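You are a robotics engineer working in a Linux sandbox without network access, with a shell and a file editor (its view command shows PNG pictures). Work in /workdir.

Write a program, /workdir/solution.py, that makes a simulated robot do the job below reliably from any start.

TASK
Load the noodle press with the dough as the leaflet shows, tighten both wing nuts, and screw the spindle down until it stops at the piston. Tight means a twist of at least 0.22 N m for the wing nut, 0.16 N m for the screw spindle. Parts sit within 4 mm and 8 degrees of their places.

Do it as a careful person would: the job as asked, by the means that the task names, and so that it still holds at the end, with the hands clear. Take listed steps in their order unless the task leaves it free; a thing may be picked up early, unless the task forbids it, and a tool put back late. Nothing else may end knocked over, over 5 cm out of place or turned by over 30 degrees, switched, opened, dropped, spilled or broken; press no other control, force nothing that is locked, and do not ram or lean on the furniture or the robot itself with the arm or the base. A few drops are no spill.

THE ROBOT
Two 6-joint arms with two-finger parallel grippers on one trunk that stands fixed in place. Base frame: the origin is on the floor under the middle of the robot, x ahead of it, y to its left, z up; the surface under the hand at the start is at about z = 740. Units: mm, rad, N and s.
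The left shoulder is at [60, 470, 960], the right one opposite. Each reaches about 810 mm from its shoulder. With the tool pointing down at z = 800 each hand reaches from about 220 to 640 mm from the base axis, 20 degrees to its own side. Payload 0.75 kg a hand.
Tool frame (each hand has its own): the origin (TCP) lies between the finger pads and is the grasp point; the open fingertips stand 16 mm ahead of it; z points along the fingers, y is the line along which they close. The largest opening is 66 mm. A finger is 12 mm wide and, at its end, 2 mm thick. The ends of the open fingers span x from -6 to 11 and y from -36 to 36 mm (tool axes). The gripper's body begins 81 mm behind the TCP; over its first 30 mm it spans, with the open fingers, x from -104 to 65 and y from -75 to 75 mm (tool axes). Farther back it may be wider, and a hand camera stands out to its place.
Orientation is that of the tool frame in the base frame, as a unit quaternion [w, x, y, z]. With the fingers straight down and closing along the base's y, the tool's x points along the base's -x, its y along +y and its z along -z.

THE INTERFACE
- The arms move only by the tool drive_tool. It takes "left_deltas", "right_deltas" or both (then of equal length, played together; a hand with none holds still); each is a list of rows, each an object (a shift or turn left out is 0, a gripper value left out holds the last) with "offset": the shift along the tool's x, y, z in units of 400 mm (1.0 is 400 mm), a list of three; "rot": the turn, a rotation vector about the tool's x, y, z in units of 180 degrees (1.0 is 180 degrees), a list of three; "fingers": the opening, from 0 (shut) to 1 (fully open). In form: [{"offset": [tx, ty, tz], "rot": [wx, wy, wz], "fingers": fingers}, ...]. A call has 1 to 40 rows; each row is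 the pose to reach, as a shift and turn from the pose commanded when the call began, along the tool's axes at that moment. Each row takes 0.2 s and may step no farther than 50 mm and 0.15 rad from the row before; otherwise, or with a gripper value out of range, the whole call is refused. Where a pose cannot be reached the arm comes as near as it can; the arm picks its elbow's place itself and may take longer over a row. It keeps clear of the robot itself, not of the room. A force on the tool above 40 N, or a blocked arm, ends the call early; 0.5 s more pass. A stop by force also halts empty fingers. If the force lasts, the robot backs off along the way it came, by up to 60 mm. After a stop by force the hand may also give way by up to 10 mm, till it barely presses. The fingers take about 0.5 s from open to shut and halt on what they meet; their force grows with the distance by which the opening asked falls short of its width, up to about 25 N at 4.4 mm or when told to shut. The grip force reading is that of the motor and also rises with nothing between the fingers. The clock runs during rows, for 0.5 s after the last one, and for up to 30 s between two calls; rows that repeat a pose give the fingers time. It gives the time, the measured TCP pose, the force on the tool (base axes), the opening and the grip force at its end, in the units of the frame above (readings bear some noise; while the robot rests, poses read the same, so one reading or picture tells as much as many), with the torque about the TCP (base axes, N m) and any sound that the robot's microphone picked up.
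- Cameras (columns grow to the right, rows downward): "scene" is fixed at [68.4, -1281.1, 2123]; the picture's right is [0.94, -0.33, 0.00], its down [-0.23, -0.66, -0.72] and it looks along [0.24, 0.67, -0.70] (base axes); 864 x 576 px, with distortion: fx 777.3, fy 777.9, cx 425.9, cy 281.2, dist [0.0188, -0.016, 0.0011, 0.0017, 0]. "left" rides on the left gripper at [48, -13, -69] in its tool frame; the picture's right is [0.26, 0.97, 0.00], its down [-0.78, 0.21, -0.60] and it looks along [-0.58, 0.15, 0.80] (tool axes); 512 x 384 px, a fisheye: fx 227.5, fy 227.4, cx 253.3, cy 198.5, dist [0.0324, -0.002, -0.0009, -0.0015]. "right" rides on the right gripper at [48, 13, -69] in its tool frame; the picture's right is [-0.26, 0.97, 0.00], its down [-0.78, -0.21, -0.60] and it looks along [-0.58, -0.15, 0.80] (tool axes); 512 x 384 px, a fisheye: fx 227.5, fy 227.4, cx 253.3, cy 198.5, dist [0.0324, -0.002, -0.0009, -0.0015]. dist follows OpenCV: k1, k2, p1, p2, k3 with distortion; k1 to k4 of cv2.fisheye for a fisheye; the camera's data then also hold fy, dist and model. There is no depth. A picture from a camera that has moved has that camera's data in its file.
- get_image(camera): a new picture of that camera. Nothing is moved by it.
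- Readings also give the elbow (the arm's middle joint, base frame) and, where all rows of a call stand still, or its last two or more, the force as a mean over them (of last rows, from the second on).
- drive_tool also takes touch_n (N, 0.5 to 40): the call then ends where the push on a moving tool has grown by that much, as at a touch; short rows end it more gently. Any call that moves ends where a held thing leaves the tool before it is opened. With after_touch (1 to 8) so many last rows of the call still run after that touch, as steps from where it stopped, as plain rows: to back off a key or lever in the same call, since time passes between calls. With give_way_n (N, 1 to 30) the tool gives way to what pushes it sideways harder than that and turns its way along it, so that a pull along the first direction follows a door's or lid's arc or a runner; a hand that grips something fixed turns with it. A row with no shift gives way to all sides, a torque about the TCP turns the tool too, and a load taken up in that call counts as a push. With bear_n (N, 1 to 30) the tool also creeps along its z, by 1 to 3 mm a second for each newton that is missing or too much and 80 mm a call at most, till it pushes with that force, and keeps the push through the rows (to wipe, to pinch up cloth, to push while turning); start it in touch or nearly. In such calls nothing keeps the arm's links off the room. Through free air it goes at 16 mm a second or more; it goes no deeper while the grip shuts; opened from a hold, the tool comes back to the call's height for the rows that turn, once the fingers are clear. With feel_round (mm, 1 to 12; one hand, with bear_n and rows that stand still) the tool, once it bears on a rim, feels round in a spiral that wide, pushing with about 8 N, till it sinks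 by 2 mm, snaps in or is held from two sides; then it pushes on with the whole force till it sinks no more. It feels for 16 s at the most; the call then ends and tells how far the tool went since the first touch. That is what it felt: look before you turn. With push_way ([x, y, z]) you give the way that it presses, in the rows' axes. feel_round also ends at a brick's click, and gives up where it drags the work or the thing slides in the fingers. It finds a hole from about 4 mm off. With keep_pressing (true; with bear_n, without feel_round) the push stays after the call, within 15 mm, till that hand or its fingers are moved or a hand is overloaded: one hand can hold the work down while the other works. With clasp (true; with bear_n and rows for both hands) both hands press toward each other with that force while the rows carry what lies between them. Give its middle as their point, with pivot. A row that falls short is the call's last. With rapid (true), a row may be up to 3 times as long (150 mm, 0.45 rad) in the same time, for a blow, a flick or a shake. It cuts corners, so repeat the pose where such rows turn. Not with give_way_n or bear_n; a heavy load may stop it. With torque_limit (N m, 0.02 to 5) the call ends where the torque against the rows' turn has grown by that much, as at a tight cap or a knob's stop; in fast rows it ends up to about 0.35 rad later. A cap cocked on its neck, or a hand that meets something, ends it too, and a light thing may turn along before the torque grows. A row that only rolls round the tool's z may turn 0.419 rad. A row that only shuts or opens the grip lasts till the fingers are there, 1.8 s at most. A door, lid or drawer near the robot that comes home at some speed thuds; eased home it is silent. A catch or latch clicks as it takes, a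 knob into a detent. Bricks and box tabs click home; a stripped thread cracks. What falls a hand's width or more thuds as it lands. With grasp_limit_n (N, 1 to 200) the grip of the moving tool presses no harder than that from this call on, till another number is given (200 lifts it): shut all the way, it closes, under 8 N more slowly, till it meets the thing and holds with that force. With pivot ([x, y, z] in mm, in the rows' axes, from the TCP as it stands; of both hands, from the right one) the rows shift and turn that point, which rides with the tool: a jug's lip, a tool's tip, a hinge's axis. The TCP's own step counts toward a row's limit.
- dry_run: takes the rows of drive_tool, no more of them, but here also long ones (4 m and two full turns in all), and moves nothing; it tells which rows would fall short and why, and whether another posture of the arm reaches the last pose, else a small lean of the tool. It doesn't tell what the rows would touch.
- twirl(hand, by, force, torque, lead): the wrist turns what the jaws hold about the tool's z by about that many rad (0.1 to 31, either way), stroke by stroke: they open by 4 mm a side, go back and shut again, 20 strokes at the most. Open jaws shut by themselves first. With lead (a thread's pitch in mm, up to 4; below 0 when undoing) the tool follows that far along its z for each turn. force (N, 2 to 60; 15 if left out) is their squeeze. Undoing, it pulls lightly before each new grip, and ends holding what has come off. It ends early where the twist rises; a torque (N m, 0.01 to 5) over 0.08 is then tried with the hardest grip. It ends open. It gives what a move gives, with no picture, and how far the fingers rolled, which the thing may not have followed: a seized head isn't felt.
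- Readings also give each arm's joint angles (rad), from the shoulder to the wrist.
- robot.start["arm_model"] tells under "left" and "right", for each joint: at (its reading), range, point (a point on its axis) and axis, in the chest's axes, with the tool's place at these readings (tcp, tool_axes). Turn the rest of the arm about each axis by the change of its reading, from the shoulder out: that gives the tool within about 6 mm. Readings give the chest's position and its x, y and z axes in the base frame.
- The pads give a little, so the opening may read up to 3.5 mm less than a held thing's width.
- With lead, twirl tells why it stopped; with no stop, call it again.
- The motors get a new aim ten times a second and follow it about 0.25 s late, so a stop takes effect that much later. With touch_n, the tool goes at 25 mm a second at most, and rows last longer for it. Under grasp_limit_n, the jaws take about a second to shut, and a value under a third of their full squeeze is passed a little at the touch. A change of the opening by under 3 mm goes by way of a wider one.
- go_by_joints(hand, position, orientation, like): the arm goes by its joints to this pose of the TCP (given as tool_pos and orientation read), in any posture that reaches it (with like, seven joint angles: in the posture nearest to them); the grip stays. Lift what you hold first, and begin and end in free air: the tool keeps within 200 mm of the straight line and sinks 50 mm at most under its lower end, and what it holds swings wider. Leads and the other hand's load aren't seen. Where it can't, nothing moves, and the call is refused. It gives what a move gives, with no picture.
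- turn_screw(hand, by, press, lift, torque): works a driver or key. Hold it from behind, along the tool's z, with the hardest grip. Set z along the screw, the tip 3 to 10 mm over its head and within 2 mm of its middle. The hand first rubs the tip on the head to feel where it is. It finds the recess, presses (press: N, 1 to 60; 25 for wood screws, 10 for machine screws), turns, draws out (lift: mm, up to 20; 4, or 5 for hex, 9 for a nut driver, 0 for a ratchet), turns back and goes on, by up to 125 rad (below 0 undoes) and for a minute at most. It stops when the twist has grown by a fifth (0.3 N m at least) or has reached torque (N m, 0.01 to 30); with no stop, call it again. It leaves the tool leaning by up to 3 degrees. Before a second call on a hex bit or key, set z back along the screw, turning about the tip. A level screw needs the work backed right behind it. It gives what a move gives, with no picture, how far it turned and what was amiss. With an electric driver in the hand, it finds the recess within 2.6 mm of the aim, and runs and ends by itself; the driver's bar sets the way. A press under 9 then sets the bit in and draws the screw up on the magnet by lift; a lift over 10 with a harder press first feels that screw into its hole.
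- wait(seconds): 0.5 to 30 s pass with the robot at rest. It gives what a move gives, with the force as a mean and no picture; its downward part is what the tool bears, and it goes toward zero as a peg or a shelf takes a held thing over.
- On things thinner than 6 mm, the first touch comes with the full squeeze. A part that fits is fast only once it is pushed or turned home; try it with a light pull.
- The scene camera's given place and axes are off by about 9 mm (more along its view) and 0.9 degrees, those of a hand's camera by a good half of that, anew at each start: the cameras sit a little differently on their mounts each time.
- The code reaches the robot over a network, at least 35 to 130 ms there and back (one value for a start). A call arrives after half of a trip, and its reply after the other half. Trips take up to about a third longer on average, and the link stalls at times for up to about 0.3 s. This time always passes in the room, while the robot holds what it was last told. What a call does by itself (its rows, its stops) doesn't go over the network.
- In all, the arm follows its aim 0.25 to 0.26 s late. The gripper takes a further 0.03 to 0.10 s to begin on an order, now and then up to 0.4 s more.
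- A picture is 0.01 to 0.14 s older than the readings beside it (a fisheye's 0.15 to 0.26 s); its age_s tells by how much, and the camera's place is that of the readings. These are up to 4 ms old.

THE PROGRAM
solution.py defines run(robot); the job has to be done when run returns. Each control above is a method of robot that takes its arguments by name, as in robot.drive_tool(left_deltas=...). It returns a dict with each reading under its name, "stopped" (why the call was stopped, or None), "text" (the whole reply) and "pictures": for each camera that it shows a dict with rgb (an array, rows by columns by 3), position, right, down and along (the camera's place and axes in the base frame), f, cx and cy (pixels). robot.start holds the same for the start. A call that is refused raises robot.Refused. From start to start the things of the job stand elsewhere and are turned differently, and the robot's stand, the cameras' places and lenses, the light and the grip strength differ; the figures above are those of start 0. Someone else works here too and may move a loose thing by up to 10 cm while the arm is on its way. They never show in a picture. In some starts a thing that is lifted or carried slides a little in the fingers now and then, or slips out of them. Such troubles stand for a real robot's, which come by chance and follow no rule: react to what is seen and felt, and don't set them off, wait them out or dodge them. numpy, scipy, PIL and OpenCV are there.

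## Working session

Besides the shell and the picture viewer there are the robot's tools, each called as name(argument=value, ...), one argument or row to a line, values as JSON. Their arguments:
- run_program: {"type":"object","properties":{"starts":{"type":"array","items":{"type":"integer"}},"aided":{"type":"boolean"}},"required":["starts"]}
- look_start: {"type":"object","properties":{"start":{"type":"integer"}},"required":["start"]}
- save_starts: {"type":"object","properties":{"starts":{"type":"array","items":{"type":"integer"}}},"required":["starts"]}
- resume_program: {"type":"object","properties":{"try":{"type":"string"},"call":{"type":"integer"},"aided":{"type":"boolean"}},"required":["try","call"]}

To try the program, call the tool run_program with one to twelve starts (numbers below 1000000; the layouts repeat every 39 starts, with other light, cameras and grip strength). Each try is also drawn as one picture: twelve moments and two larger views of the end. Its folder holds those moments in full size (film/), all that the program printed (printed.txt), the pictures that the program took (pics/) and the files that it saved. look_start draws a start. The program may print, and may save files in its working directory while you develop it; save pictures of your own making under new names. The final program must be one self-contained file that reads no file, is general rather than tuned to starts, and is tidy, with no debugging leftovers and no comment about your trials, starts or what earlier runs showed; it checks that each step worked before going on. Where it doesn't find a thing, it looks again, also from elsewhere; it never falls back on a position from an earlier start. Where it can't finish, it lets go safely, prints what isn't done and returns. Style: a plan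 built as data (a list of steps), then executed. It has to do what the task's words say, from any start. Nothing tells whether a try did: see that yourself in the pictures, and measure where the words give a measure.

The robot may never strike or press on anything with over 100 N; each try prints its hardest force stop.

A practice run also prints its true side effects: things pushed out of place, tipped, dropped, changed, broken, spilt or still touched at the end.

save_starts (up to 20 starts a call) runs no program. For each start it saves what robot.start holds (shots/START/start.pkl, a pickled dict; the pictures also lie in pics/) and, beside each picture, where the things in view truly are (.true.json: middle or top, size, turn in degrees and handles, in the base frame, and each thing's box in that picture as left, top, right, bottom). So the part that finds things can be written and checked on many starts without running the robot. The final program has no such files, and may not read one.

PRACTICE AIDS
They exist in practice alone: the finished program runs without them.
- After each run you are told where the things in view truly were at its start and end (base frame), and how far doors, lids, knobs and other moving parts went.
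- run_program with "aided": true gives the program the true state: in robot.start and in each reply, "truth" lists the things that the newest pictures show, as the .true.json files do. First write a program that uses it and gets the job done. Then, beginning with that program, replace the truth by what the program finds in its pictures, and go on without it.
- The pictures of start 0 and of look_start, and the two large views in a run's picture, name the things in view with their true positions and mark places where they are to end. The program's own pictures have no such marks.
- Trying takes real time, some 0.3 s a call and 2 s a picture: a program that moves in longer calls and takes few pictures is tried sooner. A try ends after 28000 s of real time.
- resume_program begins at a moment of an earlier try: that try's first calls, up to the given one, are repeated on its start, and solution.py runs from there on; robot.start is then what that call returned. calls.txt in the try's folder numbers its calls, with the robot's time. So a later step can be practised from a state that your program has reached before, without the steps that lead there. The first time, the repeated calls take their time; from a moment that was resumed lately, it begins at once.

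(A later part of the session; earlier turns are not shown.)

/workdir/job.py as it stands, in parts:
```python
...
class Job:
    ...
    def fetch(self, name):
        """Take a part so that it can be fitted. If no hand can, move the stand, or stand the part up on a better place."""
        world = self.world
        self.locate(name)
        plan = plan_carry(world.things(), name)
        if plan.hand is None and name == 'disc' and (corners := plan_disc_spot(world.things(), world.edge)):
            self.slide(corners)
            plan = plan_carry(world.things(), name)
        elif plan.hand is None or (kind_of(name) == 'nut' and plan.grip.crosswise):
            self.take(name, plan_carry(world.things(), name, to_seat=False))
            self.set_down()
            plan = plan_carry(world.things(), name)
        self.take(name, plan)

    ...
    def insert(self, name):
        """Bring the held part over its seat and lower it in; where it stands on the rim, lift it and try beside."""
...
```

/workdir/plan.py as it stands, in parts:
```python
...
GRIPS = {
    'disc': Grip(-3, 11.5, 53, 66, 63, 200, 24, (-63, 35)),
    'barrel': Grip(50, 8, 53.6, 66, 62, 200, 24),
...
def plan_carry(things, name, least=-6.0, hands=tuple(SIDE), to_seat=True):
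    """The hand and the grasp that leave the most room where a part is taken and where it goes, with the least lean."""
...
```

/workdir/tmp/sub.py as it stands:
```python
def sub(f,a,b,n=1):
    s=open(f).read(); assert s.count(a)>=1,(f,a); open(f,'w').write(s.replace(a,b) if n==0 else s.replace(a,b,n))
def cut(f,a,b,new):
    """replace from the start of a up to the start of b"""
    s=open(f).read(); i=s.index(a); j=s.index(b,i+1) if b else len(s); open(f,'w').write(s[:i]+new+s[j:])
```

```bash
cd /workdir && cat geo.py
```

```text
import contextlib
import functools
import itertools
import math
from collections import namedtuple

import numpy as np
import cv2
from scipy.linalg import block_diag
from scipy.spatial.transform import Rotation
from scipy.spatial import ConvexHull, cKDTree
from scipy.ndimage import map_coordinates

X, Y, Z = np.eye(3)
TABLE = 740.0


# ---------------------------------------------------------------- poses

def unit(v):
    v = np.asarray(v, float)
    return v / (np.linalg.norm(v, axis=-1, keepdims=True) + 1e-12)


def turn(vector):
    return Rotation.from_rotvec(vector).as_matrix()


def turn_of(matrix):
    return Rotation.from_matrix(matrix[:3, :3]).as_rotvec()


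def frame(place=(0, 0, 0), axes=None):
    pose = np.eye(4)
    pose[:3, 3] = place
    if axes is not None:
        pose[:3, :3] = axes
    return pose


def upright(x, y, z, yaw=0.0):
    return frame((x, y, z), turn(Z * yaw))


def inverse(pose):
    return frame(-pose[:3, :3].T @ pose[:3, 3], pose[:3, :3].T)


def carry(pose, points):
    return np.asarray(points, float) @ pose[:3, :3].T + pose[:3, 3]


def nudge(pose, step):
    """The pose shifted by step[:3] and turned about its origin by step[3:], in the outer axes."""
    return frame(pose[:3, 3] + step[:3], turn(step[3:]) @ pose[:3, :3])


def gap(pose, other):
    """The step that nudges other to pose."""
    return np.r_[pose[:3, 3] - other[:3, 3], turn_of(pose[:3, :3] @ other[:3, :3].T)]


def yaw_of(pose):
    return math.atan2(pose[1, 0], pose[0, 0])


def tilt_of(pose):
    return math.acos(np.clip(pose[2, 2], -1.0, 1.0))


def wrap(angle, period=2 * math.pi):
    return (angle + period / 2) % period - period / 2


def across(axis):
    u = unit(np.cross(axis, X if abs(axis[0]) < 0.9 else Y))
    return u, np.cross(axis, u)


# ---------------------------------------------------------------- solids

class Tube:
    """A round rod from a to b, with a bore if one is given."""

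    def __init__(self, stuff, a, b, radius, bore=0.0, rims=(0, 1), count=None):
        self.stuff, self.a, self.b = stuff, np.array(a, float), np.array(b, float)
        self.radius, self.bore, self.rims = radius, bore, rims
        self.length = np.linalg.norm(self.b - self.a)
        self.axis = (self.b - self.a) / self.length
        self.round, self.long = count or (int(np.clip(2.5 * radius, 16, 60)), int(np.clip(self.length / 3.5, 2, 20)))

    def hit(self, eye, rays):
        start = eye - self.a
        height, climb = start @ self.axis, rays @ self.axis
        climb = np.where(np.abs(climb) < 1e-9, 1e-9, climb)
        ends = -height / climb, (self.length - height) / climb
        flat = start - height * self.axis
        a, b = np.maximum(1 - climb ** 2, 1e-12), rays @ flat

        def span(radius):
            square = b * b - a * (flat @ flat - radius * radius)
            root = np.sqrt(np.maximum(square, 0))
            return np.where(square > 0, (-b - root) / a, np.inf), np.where(square > 0, (-b + root) / a, -np.inf)

        near, far = span(self.radius)
        near, far = np.maximum(near, np.minimum(*ends)), np.minimum(far, np.maximum(*ends))
        if self.bore:
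            enter, leave = span(self.bore)
            near = np.where((near > enter) & (near < leave), leave, near)
        return np.where((near < far) & (near > 0), near, np.inf)

    def outline(self, eye):
        u, v = across(self.axis)
        angles = np.arange(self.round)[:, None] * 2 * math.pi / self.round
        out, along = np.cos(angles) * u + np.sin(angles) * v, np.cos(angles) * v - np.sin(angles) * u
        points, ways = [], []
        for rim in self.rims:
            for radius in (self.radius, self.bore):
                if radius:
                    points.append((self.a, self.b)[rim] + radius * out)
                    ways.append(along)
        flat = eye - self.a
        flat = flat - (flat @ self.axis) * self.axis
        cosine = min(self.radius / (np.linalg.norm(flat) + 1e-9), 1.0)
        steps = (np.arange(self.long)[:, None] + 0.5) / self.long * self.length * self.axis
        for sign in (-1, 1):
            side = cosine * unit(flat) + sign * math.sqrt(1 - cosine ** 2) * np.cross(self.axis, unit(flat))
            points.append(self.a + steps + self.radius * side)
            ways.append(np.tile(self.axis, (self.long, 1)))
        return np.vstack(points), np.vstack(ways)


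class Ball:
    def __init__(self, stuff, centre, radius, count=24):
        self.stuff, self.centre, self.radius, self.count = stuff, np.array(centre, float), radius, count

    def hit(self, eye, rays):
        start = eye - self.centre
        b = rays @ start
        square = b * b - start @ start + self.radius ** 2
        near = -b - np.sqrt(np.maximum(square, 0))
        return np.where((square > 0) & (near > 0), near, np.inf)

    def outline(self, eye):
        distance = np.linalg.norm(eye - self.centre)
        axis, sine = (eye - self.centre) / distance, min(self.radius / distance, 1.0)
        u = unit(np.cross(axis, [0.3, 0.9, 0.01]))
        v = np.cross(axis, u)
        angles = np.arange(self.count)[:, None] * 2 * math.pi / max(self.count, 1)
        out = np.cos(angles) * u + np.sin(angles) * v
        return self.centre + self.radius * (sine * axis + math.sqrt(1 - sine ** 2) * out), np.cross(axis, out)


class Hull:
    """The convex hull of some corners; lines are the (corner, corner, samples) that show as edges."""

    def __init__(self, stuff, corners, lines=()):
        self.stuff, self.corners = stuff, np.array(corners, float)
        self.faces = np.unique(np.round(ConvexHull(self.corners).equations, 6), axis=0)
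        points, ways = [np.zeros((0, 3))], [np.zeros((0, 3))]
        for i, j, count in lines:
            a, b = self.corners[i], self.corners[j]
            points.append(a + (np.arange(count)[:, None] + 0.5) / count * (b - a))
            ways.append(np.tile(unit(b - a), (count, 1)))
        self.points, self.ways = np.vstack(points), np.vstack(ways)

    def hit(self, eye, rays):
        height, climb = self.faces[:, :3] @ eye + self.faces[:, 3], rays @ self.faces[:, :3].T
        reach = -height / np.where(np.abs(climb) < 1e-9, 1e-9, climb)
        near = np.where(climb < 0, reach, -np.inf).max(axis=1)
        far = np.where(climb >= 0, reach, np.inf).min(axis=1)
        return np.where((near < far) & (near > 0), near, np.inf)

    def outline(self, eye):
        return self.points, self.ways


class Placed:
    """A solid at a pose."""

    def __init__(self, solid, pose):
        self.stuff, self.solid, self.pose, self.back = solid.stuff, solid, pose, inverse(pose)

    def hit(self, eye, rays):
        return self.solid.hit(carry(self.back, eye), rays @ self.pose[:3, :3])

    def outline(self, eye):
        points, ways = self.solid.outline(carry(self.back, eye))
        return carry(self.pose, points), ways @ self.back[:3, :3]


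def box(stuff, low, high, counts=(0, 0, 0)):
    corners = [[(low, high)[k >> axis & 1][axis] for axis in range(3)] for k in range(8)]
    lines = [(k, k | 1 << axis, counts[axis]) for axis in range(3) for k in range(8) if counts[axis] and not k >> axis & 1]
    return Hull(stuff, corners, lines)


def cast(scene, eye, rays):
    """Depth and stuff of what each ray meets first; scene is a list of (solids, pose)."""
    depth, stuff = np.full(len(rays), np.inf), np.zeros(len(rays), int)
    for solids, pose in scene:
        own_eye, own_rays = carry(inverse(pose), eye), rays @ pose[:3, :3]
        for solid in solids:
            reach = solid.hit(own_eye, own_rays)
            stuff = np.where(reach < depth, solid.stuff, stuff)
            depth = np.minimum(depth, reach)
    return depth, stuff


NOTHING, IRON, POST, STEEL, BRASS, DOUGH, WOOD, FINGER, SHINE = range(9)


# ---------------------------------------------------------------- pictures

class Picture:
    """A camera's picture with its lens; all geometry here is in the camera's own frame."""

    def __init__(self, shot):
        self.rgb = np.asarray(shot['rgb'])
        self.focus, self.middle = np.array([shot['f'], shot.get('fy', shot['f'])]), np.array([shot['cx'], shot['cy']])
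        self.lens, self.fisheye = np.array(shot.get('dist', np.zeros(5)), float), shot.get('model') == 'fisheye'
        axes = Rotation.from_matrix(np.column_stack([shot['right'], shot['down'], shot['along']])).as_matrix()
        self.told = frame(shot['position'], axes)
        self.colour = cv2.GaussianBlur(self.rgb.astype(np.float32), (0, 0), 0.6)
        self.glare = cv2.dilate((self.colour @ GREY > 243).astype(np.float32), np.ones((7, 7)))
        self.height, self.width = self.rgb.shape[:2]

    def pixels(self, points):
        points = np.atleast_2d(points)
        k = self.lens
        if self.fisheye:
            side = np.hypot(points[:, 0], points[:, 1]) + 1e-9
            angle = np.arctan2(side, points[:, 2])
            s = np.minimum(angle, 1.6) ** 2
            flat = points[:, :2] * (angle * (1 + s * (k[0] + s * (k[1] + s * (k[2] + s * k[3])))) / side)[:, None]
        else:
            x, y = (points[:, :2] / np.maximum(points[:, 2:], 1e-6)).T
            s = np.minimum(x * x + y * y, 2.0)
            grow = 1 + s * (k[0] + s * (k[1] + s * k[4]))
            flat = np.column_stack([x * grow + 2 * k[2] * x * y + k[3] * (s + 2 * x * x),
                                    y * grow + 2 * k[3] * x * y + k[2] * (s + 2 * y * y)])
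        return flat * self.focus + self.middle

    def rays(self, pixels):
        pixels = np.atleast_2d(pixels).astype(float)
        flat = (pixels - self.middle) / self.focus
        if not self.fisheye:
            for _ in range(4):
                flat = flat + (pixels - self.pixels(np.column_stack([flat, np.ones(len(flat))]))) / self.focus
            return unit(np.column_stack([flat, np.ones(len(flat))]))
        bent = np.linalg.norm(flat, axis=1) + 1e-9
        angle, k = bent, self.lens
        for _ in range(4):
            s = angle ** 2
            angle = bent / (1 + s * (k[0] + s * (k[1] + s * (k[2] + s * k[3]))))
        return np.column_stack([flat * (np.sin(angle) / bent)[:, None], np.cos(angle)])

    def inside(self, pixels, margin=3):
        good = np.all((pixels > margin) & (pixels < [self.width - 1 - margin, self.height - 1 - margin]), axis=-1)
        if self.fisheye:
            good &= np.linalg.norm(pixels - self.middle, axis=-1) < 250 - margin
        return good

    def sample(self, pixels):
        flat = pixels.reshape(-1, 2).T[::-1]
        planes = [map_coordinates(self.colour[:, :, c], flat, order=1, mode='nearest') for c in range(3)]
        return np.stack(planes, axis=-1).reshape(pixels.shape[:-1] + (3,))


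def outline_of(solids, eye):
    parts = [solid.outline(eye) for solid in solids]
    return np.vstack([p[0] for p in parts]), np.vstack([p[1] for p in parts])


class Edges:
    """The visible edge points of a model at a pose, with what lies on either side of each."""

    def __init__(self, picture, solids, pose, others=()):
        points, ways = outline_of(solids, inverse(pose)[:3, 3])
        seen = carry(pose, points)
        pixels = picture.pixels(seen)
        along = picture.pixels(seen + 0.05 * ways @ pose[:3, :3].T) - pixels
        index = np.flatnonzero(picture.inside(pixels) & (seen[:, 2] > 0))
        points, seen, pixels, along = points[index], seen[index], pixels[index], unit(along[index])
        normals = np.column_stack([-along[:, 1], along[:, 0]])
        scene, distance = [(solids, pose)] + list(others), np.linalg.norm(seen, axis=1)
        probes = np.vstack([pixels + s * normals for s in (-1.5, -0.15, 0.15, 1.5)])
        depth, stuff = (a.reshape(4, -1) for a in cast(scene, np.zeros(3), picture.rays(probes)))
        near = np.minimum(depth, distance + 400)
        visible = np.maximum(near[1], near[2]) > distance - 0.6
        kink = np.abs(near[0] + near[3] - 2 * distance) > 0.7 * 1.5 * distance / picture.focus[0]
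        keep = visible & ((kink & (stuff[0] != DOUGH)) | (stuff[0] != stuff[3]))
        self.index, self.points, self.pixels, self.normals = index[keep], points[keep], pixels[keep], normals[keep]
        self.behind, self.ahead = stuff[0, keep], stuff[3, keep]
        self.gleam = 1.0 * (self.ahead == BRASS) - (self.behind == BRASS)


GREY = np.array([0.3, 0.5, 0.2])
YELLOW = np.array([0.6, 0.4, -1.0])
RED = np.array([1.2, -0.8, -0.4])


def contrast_rule(behind, ahead):
    """The colour change expected across an edge from one stuff to another; zero where it may be any."""
    if behind == ahead:
        return np.zeros(3)
    for stuff, colour in ((FINGER, -GREY), (BRASS, YELLOW), (WOOD, RED), (DOUGH, GREY), (SHINE, GREY), (IRON, -GREY)):
        if stuff in (behind, ahead):
            if stuff == IRON and POST in (behind, ahead):
                break
            return colour if stuff == ahead else -colour
    return np.zeros(3)


RULES = np.array([[contrast_rule(a, b) for b in range(9)] for a in range(9)])


def edge_scores(picture, edges, offsets):
    """How much each place along each edge point's normal looks like that edge, from 0 toward 1."""
    along = edges.normals[:, None, ::-1] * [1, -1]
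    line = edges.pixels[:, None] + offsets[None, :, None] * edges.normals[:, None]
    wide = np.concatenate([line[:, :1] - np.array([1.0, 0.5])[:, None] * edges.normals[:, None], line,
                           line[:, -1:] + np.array([0.5, 1.0])[:, None] * edges.normals[:, None]], axis=1)
    colours = sum(picture.sample(wide + k * along) for k in (-1, 0, 1)) / 3
    change = colours[:, 4:] - colours[:, :-4]
    rule = RULES[edges.behind, edges.ahead]
    score = np.where(rule.any(axis=1)[:, None], np.einsum('nsc,nc->ns', change, rule),
                     np.linalg.norm(change, axis=2) / math.sqrt(3))
    score = np.maximum(score, map_coordinates(picture.glare, line.T[::-1], order=0).T * edges.gleam[:, None] * (change @ GREY))
    level = (colours[:, 2:-2] @ GREY).mean(axis=1, keepdims=True)
    return np.maximum(score, 0) / (0.1 * level + 6) * picture.inside(line, 1)


def match(picture, edges, reach):
    """For each edge point the shift along its normal to the edge in the picture, and how sure that is."""
    offsets = np.arange(-math.ceil(reach) - 0.5, math.ceil(reach) + 0.6, 0.5)
    score = edge_scores(picture, edges, offsets)
    before, here, after = score[:, :-2], score[:, 1:-1], score[:, 2:]
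    merit = np.where((here >= before) & (here > after), here / (1 + here), 0) * np.exp(-(offsets[1:-1] / reach) ** 2)
    rows, best = np.arange(len(score)), merit.argmax(axis=1)
    a, b, c = before[rows, best], here[rows, best], after[rows, best]
    shift = offsets[1:-1][best] + 0.25 * (a - c) / np.minimum(a - 2 * b + c, -1e-9) * (merit[rows, best] > 0)
    return shift, np.where(merit[rows, best] > 0, b * b / (0.25 + b * b), 0)


def fit(picture, solids, pose, spread, others=(), reaches=(6, 4, 3, 2, 2), anchor=None):
    """Refine a model's pose in the camera's frame to the picture's edges.

    spread is a 6 x k matrix whose columns are the steps (as for nudge) that the pose may be off from the anchor,
    one standard deviation each. Gives the pose, the share of edge points that agree, and their information matrix.
    """
    anchor = pose if anchor is None else anchor
    state = np.linalg.lstsq(spread, gap(pose, anchor), rcond=None)[0]
    share, information = 0.0, np.zeros((6, 6))
    for reach in reaches:
        pose = nudge(anchor, spread @ state)
        edges = Edges(picture, solids, pose, others)
        if len(edges.points) < 8:
            return pose, 0.0, np.zeros((6, 6))
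        shift, sure = match(picture, edges, reach)
        slope = slopes(picture, edges, pose)
        lever, step = slope @ spread, np.zeros(len(state))
        for width in (reach, reach / 2, max(reach / 3, 0.7), max(reach / 4, 0.6)):
            weight = sure / (1 + ((shift - lever @ step) / width) ** 2) ** 2 / 1.5 ** 2
            step = np.linalg.solve(lever.T * weight @ lever + np.eye(len(state)), lever.T * weight @ shift - state)
        state = state + step
        share = float(np.mean(sure * (np.abs(shift - lever @ step) < 1.0)))
        information = slope.T * weight @ slope
    return nudge(anchor, spread @ state), share, information


def slopes(picture, edges, pose):
    """How far each edge point moves along its normal, in pixels, for a nudge of the pose."""
    seen = carry(pose, edges.points)
    shift = np.column_stack([np.sum((picture.pixels(seen + 0.01 * axis) - edges.pixels) * edges.normals, axis=1)
                             for axis in (X, Y, Z)]) / 0.01
    return np.hstack([shift, np.cross(seen - pose[:3, 3], shift)])


def search(picture, solids, pose, steps, others=()):
    """Of the pose nudged by each of the steps, the one whose edges agree best with the picture, and how well."""
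    edges = Edges(picture, solids, pose, others)
    if len(edges.points) < 8:
        return pose, 0.0
    pick = np.linspace(0, len(edges.points) - 1, min(len(edges.points), 220)).astype(int)
    arms = edges.points[pick] @ pose[:3, :3].T
    turned = np.einsum('kij,nj->kni', Rotation.from_rotvec(steps[:, 3:]).as_matrix(), arms)
    pixels = picture.pixels((turned + (pose[:3, 3] + steps[:, :3])[:, None]).reshape(-1, 3)).reshape(len(steps), -1, 2)
    good = picture.inside(pixels)
    cols, rows = (np.clip(np.rint(pixels[..., k]).astype(int), 0, n - 1) for k, n in enumerate((picture.width, picture.height)))
    soft = cv2.GaussianBlur(picture.colour, (0, 0), 1.2)
    level = 0.1 * soft @ GREY + 6
    slope_x, slope_y = (cv2.Sobel(soft, cv2.CV_32F, *way) / (2.5 * level[..., None]) for way in ((1, 0), (0, 1)))
    normals, rule = edges.normals[pick].astype(np.float32), RULES[edges.behind, edges.ahead][pick]
    change = slope_x[rows, cols] * normals[:, :1] + slope_y[rows, cols] * normals[:, 1:]
    score = np.where(rule.any(axis=1), np.einsum('knc,nc->kn', change, rule), 0.6 * np.linalg.norm(change, axis=2) / math.sqrt(3))
    score = np.where(picture.glare[rows, cols], np.maximum(score, edges.gleam[pick] * (change @ GREY)), score)
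    merit = np.mean(good * score / (1 + np.abs(score)), axis=1)
    return nudge(pose, steps[merit.argmax()]), float(merit.max())


def lattice(*ranges):
    """All sums of one step from each range; a range is (six-vector, how far either way, how many values)."""
    steps = np.zeros((1, 6))
    for way, far, count in ranges:
        steps = (steps[:, None] + np.linspace(-far, far, count)[:, None] * way).reshape(-1, 6)
    return steps


def shift_of(way):
    return np.r_[way, 0, 0, 0]


def spin_of(axis):
    return np.r_[0, 0, 0, axis]


def hunt(picture, solids, pose, spread, others=(), budget=9000):
    """Search three standard deviations round a pose, along the ways that show most in the picture; then fit."""
    edges = Edges(picture, solids, pose, others)
    if len(edges.points) < 12:
        return pose, 0.0, np.zeros((6, 6))
    _, sizes, ways = np.linalg.svd(slopes(picture, edges, pose) @ spread / math.sqrt(len(edges.points)), full_matrices=False)
    halves, best = np.floor(2.0 * sizes + 0.3), pose
    while halves.any():
        used = halves.copy()
        while np.prod(2 * used + 1) > budget:
            used = np.floor(used * 0.9)
        steps = lattice(*[(spread @ way, 1.5 * half / size, int(2 * count + 1))
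                          for way, size, half, count in zip(ways, sizes, halves, used) if count])
        best, _ = search(picture, solids, best, steps, others)
        halves = np.where(used < halves, np.ceil(halves / (used + 1)), 0) if np.any(used < halves) else 0 * halves
    return fit(picture, solids, best, 3 * spread, others, (4, 3, 2, 2), pose)
```

```bash
cd /workdir && cat kin.py est.py; cat tmp/p.py tmp/ck.py tmp/v.py tmp/fn.sh dv.py
```

```text
from geo import *


# ---------------------------------------------------------------- arms

SIDE = {'left': 1, 'right': -1}
UPPER, FORE, WRIST, CROOK = math.hypot(300, 60), 300.0, 200.0, math.atan2(60, 300)
DOWNWARD = np.diag([-1.0, 1.0, -1.0])


def shoulder(hand):
    return np.array([60.0, 470.0 * SIDE[hand], 960.0])


def about_y(angle):
    c, s = math.cos(angle), math.sin(angle)
    return np.array([[c, 0, s], [0, 1, 0], [-s, 0, c]])


def about_z(angle):
    c, s = math.cos(angle), math.sin(angle)
    return np.array([[c, -s, 0], [s, c, 0], [0, 0, 1]])


def chain(hand, q):
    """The tool's pose at six joint angles, and a point on each joint's axis with that axis."""
    side, base = SIDE[hand], shoulder(hand)
    swing = about_z(-side * q[0])
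    elbow = base + UPPER * (swing @ about_y(q[1] + CROOK))[:, 2]
    fore = swing @ about_y(q[1] + q[2])
    wrist = elbow + FORE * fore[:, 2]
    rolled = fore @ about_z(-side * q[3])
    tool = rolled @ about_y(q[4]) @ about_z(-side * q[5])
    points = np.array([base, base, elbow, wrist, wrist, wrist])
    axes = np.array([-side * Z, swing[:, 1], swing[:, 1], -side * fore[:, 2], rolled[:, 1], -side * tool[:, 2]])
    return frame(wrist + WRIST * tool[:, 2], tool), points, axes


def joints_for(hand, pose):
    """The joint angles that reach the pose with the elbow up and the wrist unflipped, or come nearest to it."""
    side = SIDE[hand]
    reach = pose[:3, 3] - WRIST * pose[:3, 2] - shoulder(hand)
    span = np.linalg.norm(reach)
    heading, slope = math.atan2(reach[1], reach[0]), math.acos(reach[2] / span)
    span = min(max(span, 60.0), UPPER + FORE - 0.5)
    upper = slope - math.acos((UPPER ** 2 + span ** 2 - FORE ** 2) / (2 * UPPER * span))
    fore = upper + math.acos((span ** 2 - UPPER ** 2 - FORE ** 2) / (2 * UPPER * FORE))
    rest = (about_z(heading) @ about_y(fore)).T @ pose[:3, :3]
    return np.array([-side * heading, upper - CROOK, fore - upper + CROOK, -side * math.atan2(rest[1, 2], rest[0, 2]),
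                     math.acos(np.clip(rest[2, 2], -1, 1)), -side * math.atan2(rest[2, 1], -rest[2, 0])])


def stretch(hand, pose):
    return np.linalg.norm(pose[:3, 3] - WRIST * pose[:3, 2] - shoulder(hand))


def bearing(hand, place):
    way = np.asarray(place)[:2] - shoulder(hand)[:2]
    return math.atan2(way[1], way[0])


def pointing(place, yaw, lean=0.0, toward=None):
    """Fingers down with the tool's -x along yaw, then leant so that they point toward that heading."""
    toward = yaw if toward is None else toward
    return frame(place, turn(lean * np.array([math.sin(toward), -math.cos(toward), 0])) @ about_z(yaw) @ DOWNWARD)


def read_pose(reply, hand):
    w, x, y, z = reply[hand + '_orientation']
    return frame(reply[hand + '_tool_pos'], Rotation.from_quat([x, y, z, w]).as_matrix())


def read_joints(reply, hand):
    return np.array(reply[hand + '_joint angles'])[[0, 1, 3, 4, 5, 6]]
from geo import *
from kin import *


# ---------------------------------------------------------------- what is where

OFFSET_DOUBT = np.radians([1.5, 0.8, 0.8, 4.0, 1.5, 4.0])
MOUNT_DOUBT = np.array([0.6, 0.6, 1.0, 0.004, 0.004, 0.004])
VIEW_DOUBT = np.array([0.45, 0.45, 0.45, 0.003, 0.003, 0.003])


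class View:
    """A hand camera's picture with the arm's readings at that moment."""

    def __init__(self, hand, picture, joints, reading, width):
        self.hand, self.picture, self.joints, self.reading, self.width = hand, picture, joints, reading, width


class Estimate:
    """Least squares over all sightings for each arm's joint offsets and camera mount, and for the poses of things."""

    def __init__(self, mounts):
        self.anchors, self.sightings = [], []
        self.state, self.prior, self.covariance = np.zeros(0), np.zeros(0), np.zeros((0, 0))
        self.offset_slot = {hand: self.add(None, OFFSET_DOUBT) for hand in SIDE}
        self.mount_slot = {hand: self.add(mounts[hand], MOUNT_DOUBT) for hand in SIDE}

    def add(self, anchor, doubt, spare=None):
        """Take in six more unknowns and give their slot, which is the spare one if no sighting rests on that."""
        if spare is None or any(slot == spare for _, slot, _, _ in self.sightings):
            spare = len(self.anchors)
            self.anchors.append(None)
            self.state, self.prior = np.pad(self.state, (0, 6)), np.pad(self.prior, (0, 6))
            self.covariance = np.pad(self.covariance, (0, 6))
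        own = slice(6 * spare, 6 * spare + 6)
        self.anchors[spare], self.prior[own], self.covariance[own, own] = anchor, 1 / np.square(doubt), np.diag(np.square(doubt))
        return spare

    def pose(self, slot):
        return nudge(self.anchors[slot], self.state.reshape(-1, 6)[slot])

    def offsets(self, hand):
        return self.state.reshape(-1, 6)[self.offset_slot[hand]]

    def mount(self, hand):
        return self.pose(self.mount_slot[hand])

    def set_mount(self, hand, pose):
        self.anchors[self.mount_slot[hand]] = pose

    def tool(self, hand, joints, reading):
        """The true pose of a tool at these readings."""
        return chain(hand, joints + self.offsets(hand))[0] @ inverse(chain(hand, joints)[0]) @ reading

    def camera(self, view):
        return self.tool(view.hand, view.joints, view.reading) @ self.mount(view.hand)

    def linear(self, view, slot):
        """A thing's pose as a view should show it, its slopes to the unknowns, which those are, and the view's own noise."""
        tool = self.tool(view.hand, view.joints, view.reading)
        camera, pose = tool @ self.mount(view.hand), self.pose(slot)
        _, points, axes = chain(view.hand, view.joints + self.offsets(view.hand))

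        def shifts(ways):
            return np.hstack([ways, np.zeros((3, 3))])

        def spins(ways, about):
            return np.hstack([np.cross(ways, pose[:3, 3] - about), ways])

        own = tool[:3, :3].T
        back = block_diag(camera[:3, :3].T, camera[:3, :3].T)
        slope = back @ np.vstack([-spins(axes, points), -shifts(own), -spins(own, camera[:3, 3]), np.eye(6)]).T
        noise = back @ np.vstack([shifts(own), spins(own, tool[:3, 3])]).T * VIEW_DOUBT
        slots = np.array([self.offset_slot[view.hand], self.mount_slot[view.hand], slot])
        return inverse(camera) @ pose, slope, (6 * slots[:, None] + np.arange(6)).ravel(), noise @ noise.T

    def expect(self, view, slot):
        """A thing's pose as a view should show it, and the spread of that (as for fit)."""
        pose, slope, index, noise = self.linear(view, slot)
        return pose, np.linalg.cholesky(slope @ self.covariance[np.ix_(index, index)] @ slope.T + noise)

    def note(self, view, slot, seen, information):
        self.sightings.append((View(view.hand, None, view.joints, view.reading, view.width), slot, seen, information))
        self.solve()

    def solve(self):
        for _ in range(2):
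            normal, pull = np.diag(self.prior), -self.prior * self.state
            for view, slot, seen, information in self.sightings:
                pose, slope, index, noise = self.linear(view, slot)
                miss = gap(seen, pose)
                weight = information @ np.linalg.inv(np.eye(6) + noise @ information)
                if view is not self.sightings[-1][0]:
                    weight = weight / max(1.0, math.sqrt(abs(miss @ weight @ miss) / 12))
                normal[np.ix_(index, index)] += slope.T @ weight @ slope
                pull[index] += slope.T @ weight @ miss
            self.covariance = np.linalg.inv(normal)
            self.state = self.state + self.covariance @ pull
import sys; sys.path.insert(0,'/workdir')
from off import *
from plan import *
def layout(s):
    T=truths(f'x_start{s}'); T={k.replace('nut','nut '):v for k,v in T.items()}
    if 'leaflet' in T: T['leaflet']=T['leaflet']@upright(0,0,0,math.pi/2)
    if 'block' not in T:
        c=(T['disc'][:3,3]+T['spindle'][:3,3])/2; d=T['disc'][:3,3]-c; T['block']=upright(c[0],c[1],740,math.atan2(d[1],d[0]))
    return T
def desc(p):
    if p.hand is None: return 'NONE'
    z=p.grasp[:3,2]; return f"{p.hand[0]}{p.merit:.0f}/{math.degrees(math.atan2(z[0],-z[2])):.0f}"+(f"s{math.degrees(z[1]):.0f}" if abs(z[1])>.01 else '')
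def load(T,n):
    p=plan_carry(T,n); o=desc(p)
    if p.hand:
        take=off_table(T[n]@p.turn@p.grasp,p.grip.floor); park=pointing((330,SIDE[p.hand]*380,1050),0); g=p.grip
        put=seat_pose(T,n,SEATS[n].entry+25,p.yaw)@p.grasp
        try:
            r1=plan_route(Room(T),p.hand,park,lifted(take,RISE),g.opening)
            r2=plan_route(Room(T,n),p.hand,lifted(take,RISE),put,g.width,carry(inverse(p.grasp),SKINS[kind_of(n)]))
            o+=f'({len(r2)},{max(q[2,3] for q in r2)-put[2,3]:.0f})'
        except Trouble as e: o+='(NOROUTE)'
    T[n]=seat_pose(T,n,SEATS[n].rest,p.yaw or 0); return o
if __name__=='__main__':
  for s in map(int,sys.argv[1:]):
    T=layout(s); t=time.time(); o=[str(s)]; R_=['disc','barrel','dough','piston']; home=T['stand']
    if plan_carry(T,'disc').hand is None:
        c=plan_disc_spot(T,home[0,3]-234); o.append('S'+str(c and (gap(c[1],c[0])*[1,1,1,57,57,57]).round()[[0,1,5]]))
        if c: T['stand']=c[1]
    for n in R_: o.append(load(T,n))
    t1=time.time(); rest=['bar','nut 1','nut 2','spindle']; edge=home[0,3]-234; c,bl=plan_work_spot(T,R_,edge); t2=time.time()
    if c:
        for n in bl:
            p=plan_carry(T,n,hands=['right'],to_seat=False); pl=next(free_places(T,n,'right',inverse(pinch(3,10,0)),edge,400,swept(c)))[0]; o.append(f"[{n} {desc(p)} {None if pl is None else pl[:2,3].round()}]"); T[n]=pl
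        o.append(f"| {len(c)} {c[-1][0,3]-home[0,3]:.0f},{c[-1][1,3]-home[1,3]:.0f},{yaw_of(c[-1])*57.3:.0f} |"); T=with_stand_at(T,R_,c[-1])
        for n in rest: o.append(load(T,n))
        T['nut 1'][2,3]-=7;T['nut 2'][2,3]-=7;T['spindle'][2,3]-=11
        o.append('' if plan_holds(T,R_+rest,[c[-1],home]) else 'NOHOME')
    else: o.append('NO SPOT')
    print(' '.join(o),f't {t1-t:.0f} {t2-t1:.0f} {time.time()-t2:.0f}',flush=True)
"""load a dev checkpoint offline"""
import sys,pickle; sys.path.insert(0,'/workdir')
import job as J
from job import *
import geo,kin,est,parts,arm,find,world,plan
np.set_printoptions(precision=1, suppress=True, linewidth=220)
DEG=np.array([1,1,1,57.3,57.3,57.3])
class Un(pickle.Unpickler):
    def persistent_load(s,n): return None if n=='SPY' else getattr(J,n)
def ck(run,k): return Un(open(f'/workdir/runs/{run}/ck{k}.pkl','rb')).load()[0]
def log(run):
    L=pickle.load(open(f'/workdir/runs/{run}/log.pkl','rb'))
    for n,kw,r in L:
        for p in (r.get('pictures') or {}).values():
            if p['rgb'].ndim<3: p['rgb']=cv2.imdecode(p['rgb'],1)
    return L
def views(run):
    out=[]; last=None
    for n,kw,r in log(run):
        if 'left_tool_pos' in r: last=r
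        if n=='get_image':
            h=kw['camera']; v=View(h,Picture(r['pictures'][h]),read_joints(last,h),read_pose(last,h),last[h+'_grip_width']); v.truth=r.get('truth'); out.append(v)
    return out
"""v.py RUN ck pic[,pic..] [scale] [crop] : draw the checkpoint's things over the pictures"""
import sys; sys.path.insert(0,'/workdir/tmp')
from ck import *
from dv import draw, sheet
run,k=sys.argv[1],int(sys.argv[2]); V=views(run); j=ck(run,k); w=j.world; ims=[]
sc=float(sys.argv[4]) if len(sys.argv)>4 else 1.3; crop=[int(x) for x in sys.argv[5].split(',')] if len(sys.argv)>5 else None
for p in sys.argv[3].split(','):
    v=V[int(p)-1]; back=inverse(j.estimate.camera(v)); items=[]
    for name,pose in w.things().items():
        if name=='stand': items.append((Edges(v.picture,SHAPES[kind_of(name)],back@pose,w.scene(v,name)).pixels,(255,0,0)))
    items.append((Edges(v.picture,fingers_shape(v.width),inverse(j.estimate.mount(v.hand))).pixels,(0,255,0)))
    ims.append(draw(v.picture,items,sc,crop))
sheet(ims,2)
p () 
{ 
    echo "== $1";
    awk -v a=$2 -v b=$3 '{n=substr($1,2)+0} n>=a&&n<=b' runs/$1/trace.txt | cut -c1-${4:-150}
}
import json,pickle
from PIL import Image
from geo import *
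np.set_printoptions(precision=2, suppress=True, linewidth=200)
def load(path):
    s=json.load(open(path[:-4]+'.json')); s['rgb']=np.array(Image.open(path).convert('RGB')); return Picture(s)
def draw(pic,items,sc=3,crop=None,gamma=0.75):
    im=(255*(pic.rgb/255.)**gamma).astype(np.uint8)
    if crop is None: crop=(0,0,pic.width,pic.height)
    l,t,r,b=[int(v) for v in crop]; l=max(l,0);t=max(t,0)
    im=cv2.resize(im[t:b,l:r],None,fx=sc,fy=sc,interpolation=cv2.INTER_CUBIC).copy()
    for px,col in items:
        for u,v in px:
            cv2.circle(im,(int(((u-l+.5)*sc-.5)*16),int(((v-t+.5)*sc-.5)*16)),20,col,-1,cv2.LINE_AA,4)
    return im
def sheet(ims,cols,path='/workdir/tmp/m.png'):
    h=max(i.shape[0] for i in ims);w=max(i.shape[1] for i in ims)
    W=np.zeros((h*((len(ims)+cols-1)//cols),w*cols,3),np.uint8)
    for k,i in enumerate(ims): W[(k//cols)*h:(k//cols)*h+i.shape[0],(k%cols)*w:(k%cols)*w+i.shape[1]]=i
    Image.fromarray(W).save(path)
def truth(s):
    th={}
    for c in ['scene','left','right']:
        for x in json.load(open(f'/workdir/shots/{s%39}/pics/000_{c}.true.json'))['things']: th[(x['name'],tuple(x['centre']))]=x
    return list(th.values())
from kin import *
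exec(open('/workdir/dev.py').read())
def shots(run):
    """(hand, Picture, last readings, truth things) for each picture of a dev log"""
    out=[]; last=None
    for n,kw,r in pickle.load(open(f'/workdir/runs/{run}/log.pkl','rb')):
        if 'left_tool_pos' in r: last=r
        if n=='get_image': out.append((kw['camera'],Picture(r['pictures'][kw['camera']]),last,r.get('truth')))
    return out
def bundle(p,free,obs,groups,reaches,verbose=True,psd=5.0):
    """obs: (picture, group key, build(p)->solids, others(pose)->scene). groups: key->[anchor, spread, state]"""
    p=dict(p); p0=dict(p); keys=list(groups); off={}; n=len(free)
    for k in keys: off[k]=n; n+=groups[k][1].shape[1]
    for reach in reaches:
        rows=[]; cache={}
        for pic,k,build,others in obs:
            a,sp,st=groups[k]; T=nudge(a,sp@st)
            if build not in cache: cache[build]=[build(p)]+[build({**p,f:p[f]+.02}) for f in free]
            B=cache[build]
            e=Edges(pic,B[0],T,others(T) if others else ())
            if len(e.points)<8: continue
            sh,sure=match(pic,e,reach); eye=inverse(T)[:3,3]
            J=np.array([np.sum((pic.pixels(carry(T,outline_of(b,eye)[0][e.index]))-e.pixels)*e.normals,1)/.02 for b in B[1:]]).T.reshape(len(sh),len(free))
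            rows.append((np.r_[np.arange(len(free)),off[k]+np.arange(len(st))].astype(int),np.hstack([J,slopes(pic,e,T)@sp]),sh,sure))
        x=np.zeros(n); cur=np.r_[[(p[f]-p0[f])/psd**2 for f in free],np.concatenate([groups[k][2] for k in keys])]
        for wd in (reach,reach/2,max(reach/3,.6)):
            H=np.diag(np.r_[[1/psd**2]*len(free),np.ones(n-len(free))]); b=-cur.copy()
            for i,J,sh,sure in rows:
                w=sure/(1+((sh-J@x[i])/wd)**2)**2
                H[np.ix_(i,i)]+=J.T*w@J; b[i]+=J.T*w@sh
            x=np.linalg.solve(H,b)
        for j,f in enumerate(free): p[f]+=x[j]
        for k in keys: groups[k][2]=groups[k][2]+x[off[k]:off[k]+len(groups[k][2])]
        res=np.concatenate([sh-J@x[i] for i,J,sh,s in rows]); su=np.concatenate([r[3] for r in rows])
    if verbose:
        sd=np.sqrt(np.diag(np.linalg.inv(H)))
        print('share',np.mean(su*(abs(res)<1)).round(3),'med',np.median(abs(res)).round(3)); print('dict('+', '.join(f'{f}={p[f]:.2f}' for f in p)+')'); print({f:round(float(s),2) for f,s in zip(free,sd) if s>.3})
    return p
```

```bash
cd /workdir && sed -i "s/'disc': Grip(-3, 11.5, 53, 66, 63, 200, 24, (-63, 35))/'disc': Grip(-3, 11.5, 53, 66, 63, 200, 24, (-49, 35))/" plan.py && (python3 tmp/p.py $(seq 0 2 38) > tmp/pa.txt 2>&1 & python3 tmp/p.py $(seq 1 2 38) > tmp/pb.txt 2>&1; wait) ; cat tmp/pa.txt tmp/pb.txt | sort -n
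```

```text
0 l4/-49(46,65) l6/-21(23,200) l8/-35(11,19) l7/-35(12,29) | 2 -140,-120,0 | r12/0(14,12) r11/0(14,13) r9/-14(16,0) l6/35(16,0)  t 2 1 0
1 l4/-49(18,146) l10/-14(12,37) l9/-14(10,17) r8/-28(17,74) | 2 -100,-100,0 | r12/0(12,10) r11/-7(17,13) r12/0(13,0) l8/-42(41,7)  t 2 0 0
2 l4/-49(43,67) l6/-21(23,197) l8/-35(13,73) l8/-35(11,28) | 2 -120,-120,0 | r12/0(13,10) r11/-7(15,16) r12/0(12,9) l3/-43s9(55,12)  t 2 4 1
3 l4/-49(42,75) l10/-14(20,185) l9/-14(13,64) l9/-28(44,29) [bar r12/0 [ 400. -400.]] | 3 -140,-160,0 | r12/0(15,13) r11/-7(18,22) r12/0(11,10) l8/-42(45,0)  t 2 5 0
4 l4/-49(43,61) l10/-14(22,44) r11/7(10,19) r11/7(15,88) | 2 -60,-40,0 | r12/0(20,12) r11/-7(13,11) r12/0(13,11) l7/28(14,0)  t 2 0 0
5 l4/-49(46,66) l10/-14(9,31) l9/-14(19,19) l9/-14(43,15) | 2 -100,-100,0 | r10/0(16,0) r11/-7(13,12) r12/0(16,12) l8/-35(18,0)  t 2 0 0
6 l4/-49(44,65) l10/-14(13,40) l9/-14(21,51) r8/-28(14,80) | 2 -80,-100,14 | r10/-14(13,1) r11/0(17,12) r12/0(18,0) l8/-42(45,-0)  t 2 1 0
7 l4/-49(50,16) l10/-14(10,32) l9/-14(13,80) l9/-14(40,14) | 2 -100,-100,0 | r12/0(13,12) r11/-7(18,12) r12/0(20,11) l8/-35(46,0)  t 1 0 0
8 l8/0(18,136) l12/0(24,60) l11/0(12,20) l11/0(11,16) | 2 -100,-120,0 | r12/0(19,64) r11/0(18,12) r12/0(15,0) l9/-21(31,11)  t 2 0 0
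9 l4/-49(47,63) l4/63(18,130) l9/-14(21,65) l9/-21(41,32) | 2 -100,-100,0 | r12/0(19,13) r11/-14(23,114) r12/0(20,12) l7/35(16,0)  t 2 0 0
10 l4/-49(50,18) l10/-14(22,203) l9/-14(13,76) l9/-28(12,33) | 2 -140,-160,0 | r12/0(17,12) r9/-28(15,24) r12/0(13,0) l6/-49(44,0)  t 1 0 0
11 l4/-49(41,69) l10/-14(10,35) l7/35(11,17) r8/-28(16,81) | 2 -80,-100,14 | r12/0(15,59) r11/0(13,3) r12/0(12,10) l7/-49(16,0)  t 2 1 0
12 l4/-49(44,71) l10/-14(21,197) l9/-14(10,20) l9/-21(12,17) [bar r4/0s12 [ 370. -400.]] | 2 -140,-160,0 | r12/0(15,13) r11/-7(12,10) r11/-7(23,1) l8/-35(17,-0)  t 2 4 1
13 l4/-49(47,19) l10/-14(11,33) l9/-14(14,78) l9/-21(11,34) [nut 1 r12/0 [ 370. -400.]] | 3 -140,-160,0 | r12/0(12,11) r11/-7(16,14) r12/0(13,20) l8/-35(17,-0)  t 1 3 0
14 l4/-49(41,69) l7/-21(13,28) l9/-14(14,51) r8/-28(14,80) | 2 -60,-120,14 | r7/0s6(14,10) r11/0(16,66) r12/0(17,12) l3/-36s10(55,12)  t 2 4 1
15 l4/-49(51,48) r10/-14(12,49) l8/-35(21,61) r10/-14(16,44) | 2 -60,-80,0 | r12/0(17,12) r11/0(15,13) r12/0(16,0) l1/-57s7(16,56)  t 1 2 0
16 l-2/-49(20,55) r11/-7(10,28) r10/-21(14,67) r11/-7(13,21) | 2 -40,-40,14 | r12/0(14,11) r11/-7(18,14) r12/0(11,10) l7/-56(15,8)  t 1 0 0
17 l7/0(24,242) l10/-14(11,28) l10/7(20,50) l10/7(14,17) | 3 -80,-80,0 | r12/0(17,0) r5/-35s5(15,34) r9/0s6(12,1) l9/-28(15,-0)  t 2 1 1
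18 l3/-49(48,135) r6/-21(12,31) l7/-42(17,57) r9/-35(15,71) [nut 1 r12/0 [ 370. -400.]] | 3 -100,-100,0 | r11/0(15,0) r11/0(16,16) r12/0(14,58) l7/-56(49,8)  t 2 6 0
19 l3/-49(20,153) r6/-21(12,31) r8/-35(13,16) r9/-35(14,11) | 2 -100,-100,0 | r12/0(22,11) r11/-14(22,57) r12/0(12,10) l7/-56(44,5)  t 2 0 0
20 l7/0(25,251) l11/7(21,202) l10/7(20,81) l10/-14(13,16) | 2 -80,-80,0 | r12/0(12,10) r11/-7(17,63) r12/0(12,10) l9/-28(15,-0)  t 2 0 0
21 l4/-49(43,62) r11/7(14,100) l9/-21(22,55) r10/-7(14,81) | 2 -60,-40,0 | r12/0(12,10) r11/-7(23,68) r12/0(12,10) l9/-35(44,0)  t 2 0 0
22 l4/-49(44,66) l10/-14(11,35) l9/-14(11,16) r8/-28(16,73) | 2 -100,-100,0 | r12/0(16,11) r11/-7(12,11) r12/0(12,10) l8/-35(46,0)  t 2 0 0
23 l7/0(28,291) l11/7(21,185) l10/7(11,26) l10/-7(16,16) | 2 -120,-140,0 | r12/0(14,-0) r10/-7(39,13) r5/0s-12(28,1) l9/-28(18,0)  t 2 1 1
24 l7/0(24,232) l11/7(10,31) l10/7(19,72) l10/-7(43,37) | 2 -120,-140,0 | r12/0(14,21) r11/-7(13,12) r12/0(20,0) l9/-35(42,-0)  t 2 0 0
25 l3/-49(42,63) l2/49(17,128) l7/-42(18,18) r9/-35(11,24) | 2 -100,-100,0 | r12/0(11,10) r11/0(23,21) r12/0(12,10) l7/-56(49,7)  t 2 0 1
26 l8/0(28,198) l12/0(9,29) l10/-14(14,17) l9/-28(41,60) [nut 1 r12/0 [ 370. -400.]] | 2 -100,-200,0 | r11/0(13,12) r11/-7(20,0) r12/0(13,0) l8/-35(24,0)  t 1 3 0
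27 S[  0.   0. -14.] l2/-49(48,70) r5/63(11,17) r10/-21(10,17) r10/-14(12,22) | 2 -80,-60,0 | r12/0(21,11) r8/0s6(19,23) r12/0(12,9) l1/-57s7(55,9)  t 2 6 1
28 l4/-49(39,72) l10/-14(10,32) l9/-21(45,60) l9/-14(39,14) | 2 -100,-100,0 | r12/0(18,11) r8/0s6(19,2) r12/0(14,0) l8/-42(45,0)  t 2 0 0
29 l3/-49(47,19) l5/63(37,7) l7/-42(10,20) r6/-49(16,15) [nut 1 r11/0 [ 400. -400.]] | 2 -140,-160,0 | r5/-21s6(13,-0) r11/0(15,15) r12/0(14,11) l6/-56(17,-0)  t 2 4 0
30 l7/0(23,222) l11/7(23,234) l10/7(22,64) r7/-42(13,70) | 3 -120,-140,0 | r12/0(16,-0) r8/-35(14,27) r12/0(12,9) l9/-28(16,0)  t 2 0 0
31 l4/-49(48,17) l10/-14(22,216) l9/-14(20,77) l9/-14(45,35) | 2 -120,-80,14 | r12/0(13,11) r10/-14(44,20) r12/0(13,13) l9/-28(43,0)  t 2 1 1
32 l4/0(26,226) l11/7(22,206) l10/7(13,71) l10/-14(13,38) | 3 -80,-240,14 | r6/-42(20,62) r7/-14s6(49,30) r12/0(12,1) l6/-56(55,8)  t 2 2 1
33 l4/-49(47,64) l6/-21(23,193) l8/-35(13,15) l8/-35(13,16) | 2 -120,-120,0 | r7/0s-6(12,13) r8/0s6(41,22) r12/0(11,10) l7/-49(17,0)  t 2 0 1
34 l4/-49(46,20) l4/63(12,27) l8/-35(11,14) l7/-42(13,25) | 2 -140,-200,0 | r10/-14(12,15) r7/-14s6(13,29) r12/0(18,11) l7/-56(48,0)  t 2 0 1
35 l3/-49(49,18) l4/63(12,43) l7/-42(16,52) l7/-42(11,23) | 2 -140,-160,0 | r12/0(19,64) r9/-28(12,25) r12/0(13,0) l6/-63(18,7)  t 2 0 0
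36 l4/-49(41,68) l10/-14(11,27) l9/-14(19,77) r8/-28(15,76) | 2 -140,-80,0 | r12/0(14,11) r9/7(24,50) r12/0(12,10) l9/-28(14,0)  t 2 3 0
37 l7/0(25,231) l11/7(21,195) l10/7(17,17) l9/-21(15,66) | 2 -40,-200,0 | r11/-7(11,10) r10/0(42,53) r11/-7(30,1) l4/-49s4(56,11)  t 2 6 1
38 l3/-49(49,17) r6/-21(15,28) l7/-42(20,52) r9/-35(16,22) | 2 -100,-100,0 | r7/-14s6(24,65) r11/0(17,73) r12/0(13,0) l7/-56(49,8)  t 2 0 1
```

```bash
cd /workdir && python3 - <<'E'
import sys; sys.path.insert(0,'tmp')
from sub import sub
sub('job.py',"if plan.hand is None and name == 'disc' and (corners","if plan.merit < 0 and name == 'disc' and (corners")
sub('tmp/p.py',"if plan_carry(T,'disc').hand is None:","if plan_carry(T,'disc').merit<0:")
E
python3 tmp/p.py 16 27; ls runs/037_start40; tail -22 runs/037_start40/trace.txt | cut -c1-160; for s in 44 73 76; do grep -E "let go|close|no place" runs/037_start$s/trace.txt | cut -c1-160; echo; done
```

```text
16 S[  0.   0. -14.] l3/-49(17,53) r11/-7(9,28) r10/-21(12,32) r11/7(14,80) | 2 -60,-40,-14 | r12/0(13,11) r11/-7(20,74) r12/0(11,9) l7/-49(16,8)  t 2 0 0
27 S[  0.   0. -14.] l2/-49(48,70) r5/63(11,17) r10/-21(10,17) r10/-14(12,22) | 2 -80,-60,0 | r12/0(21,11) r8/0s6(19,23) r12/0(12,9) l1/-57s7(55,9)  t 2 6 1
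calls.txt
ck0.pkl
ck1.pkl
ck10.pkl
ck2.pkl
ck3.pkl
ck4.pkl
ck5.pkl
ck6.pkl
ck7.pkl
ck8.pkl
ck9.pkl
film
film.png
log.pkl
pics
printed.txt
solution.py
trace.txt
#87 t186 let go disc [520. 420. 780.]
#88 t188 STEP 7 t
#88 t188  plan spindle left merit 11.9 lean 0 side 0 yaw 0
#91 t196   sight spindle p30 0.68 [526.6 200.6] 39.7 d [0.4 1.4] TRUE [525.0, 201.0] z0.0 yaw40.0 tilt0
#92 t199   alight hop30 [-0.8 -1.7  0.3 -0.   0.2 -0.2] F [-1.4, -0.2, 0.7]
#93 t199   sight spindle p31 0.66 [526.3 200.5] 39.7 d [-0.3 -0. ] TRUE [525.0, 201.0] z0.0 yaw40.0 tilt0
#94 t201   grip [(17.6, 33.2)] F [[2.7, -2.1, 5.4]]
#96 t202   held spindle p32 0.67 0.73 0.73  d [ 0.6  0.5 -1.1 -0.3  0.3  0. ]  tilt 0.3 TRUE [525.0, 201.0] z33.0 yaw40.0 tilt1
#98 t210 let go spindle [530. 560. 755.]
#99 t213 STEP 8 t
#99 t213  plan barrel left merit 11.9 lean 0 side 0 yaw 0
#101 t220   sight barrel p33 0.85 [327.1 130.9] 0.0 d [-0.7  3. ] TRUE [327.0, 129.0] z0.0 yaw129.0 tilt0
#102 t223   alight hop30 [-0.4 -0.6  0.6  0.  -0.  -0.4] F [-0.7, -0.5, 1.9]
#103 t223   sight barrel p34 0.78 [327.6 130.4] 0.0 d [ 0.5 -0.5] TRUE [327.0, 129.0] z0.0 yaw129.0 tilt0
#104 t224   grip [(53.1, 32.8)] F [[1.4, -1.5, 5.8]]
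#106 t226   held barrel p35 0.72 0.72 0.72  d [-0.4  0.1 -0.2 -0.  -0.3 -0. ]  tilt 0.4 TRUE [326.0, 131.0] z32.0 yaw129.0 tilt0
#108 t234 let go barrel [310. 180. 775.]
#109 t236 STEP 9 c
#140 t290 close piston [369.0, -258.0, 757.0] 112 [723.0, 790.0]
#146 t302 close wing nut [391.0, -398.0, 749.0] 90 [740.0, 758.0]
#152 t316 close wing nut [459.0, -304.0, 749.0] 90 [734.0, 765.0]
#159 t331 close screw spindle [516.0, 575.0, 748.0] 87 [733.0, 763.0]
#43 t95 let go nut 1 [ 400. -460.  785.]
#54 t119 let go nut 2 [ 500. -380.  810.]
#65 t142 let go piston [ 380. -300.  800.]
#80 t173 let go dough [400. 500. 785.]
#90 t199 let go disc [520. 500. 780.]
#120 t256 let go spindle [450. 640. 755.]

#48 t103 let go nut 1 [ 360. -420.  785.]
#59 t127 let go nut 2 [ 500. -420.  810.]
#71 t152 let go piston [ 340. -300.  800.]
#83 t176 let go dough [320. 420. 785.]
#94 t200 let go disc [400. 540. 780.]
#106 t228 let go spindle [530. 520. 755.]
#116 t250 let go barrel [310. 300. 775.]
#148 t305 close wing nut [350.0, -397.0, 749.0] 90 [740.0, 758.0]
#154 t318 close wing nut [527.0, -404.0, 749.0] 90 [740.0, 758.0]
#161 t334 close screw spindle [517.0, 539.0, 748.0] 87 [733.0, 763.0]

#43 t99 let go nut 1 [ 400. -420.  785.]
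#55 t128 let go nut 2 [ 540. -420.  810.]
#66 t151 let go piston [ 380. -300.  800.]
#81 t185 let go dough [480. 500. 785.]
#91 t206 let go disc [360. 540. 780.]
#102 t229 let go spindle [450. 640. 755.]
#112 t252 let go barrel [310. 220. 775.]
#144 t309 close piston [372.0, -259.0, 756.0] 111 [720.0, 792.0]
#150 t321 close wing nut [390.0, -404.0, 749.0] 90 [740.0, 758.0]
#157 t337 close screw spindle [423.0, 691.0, 748.0] 87 [724.0, 772.0]
```

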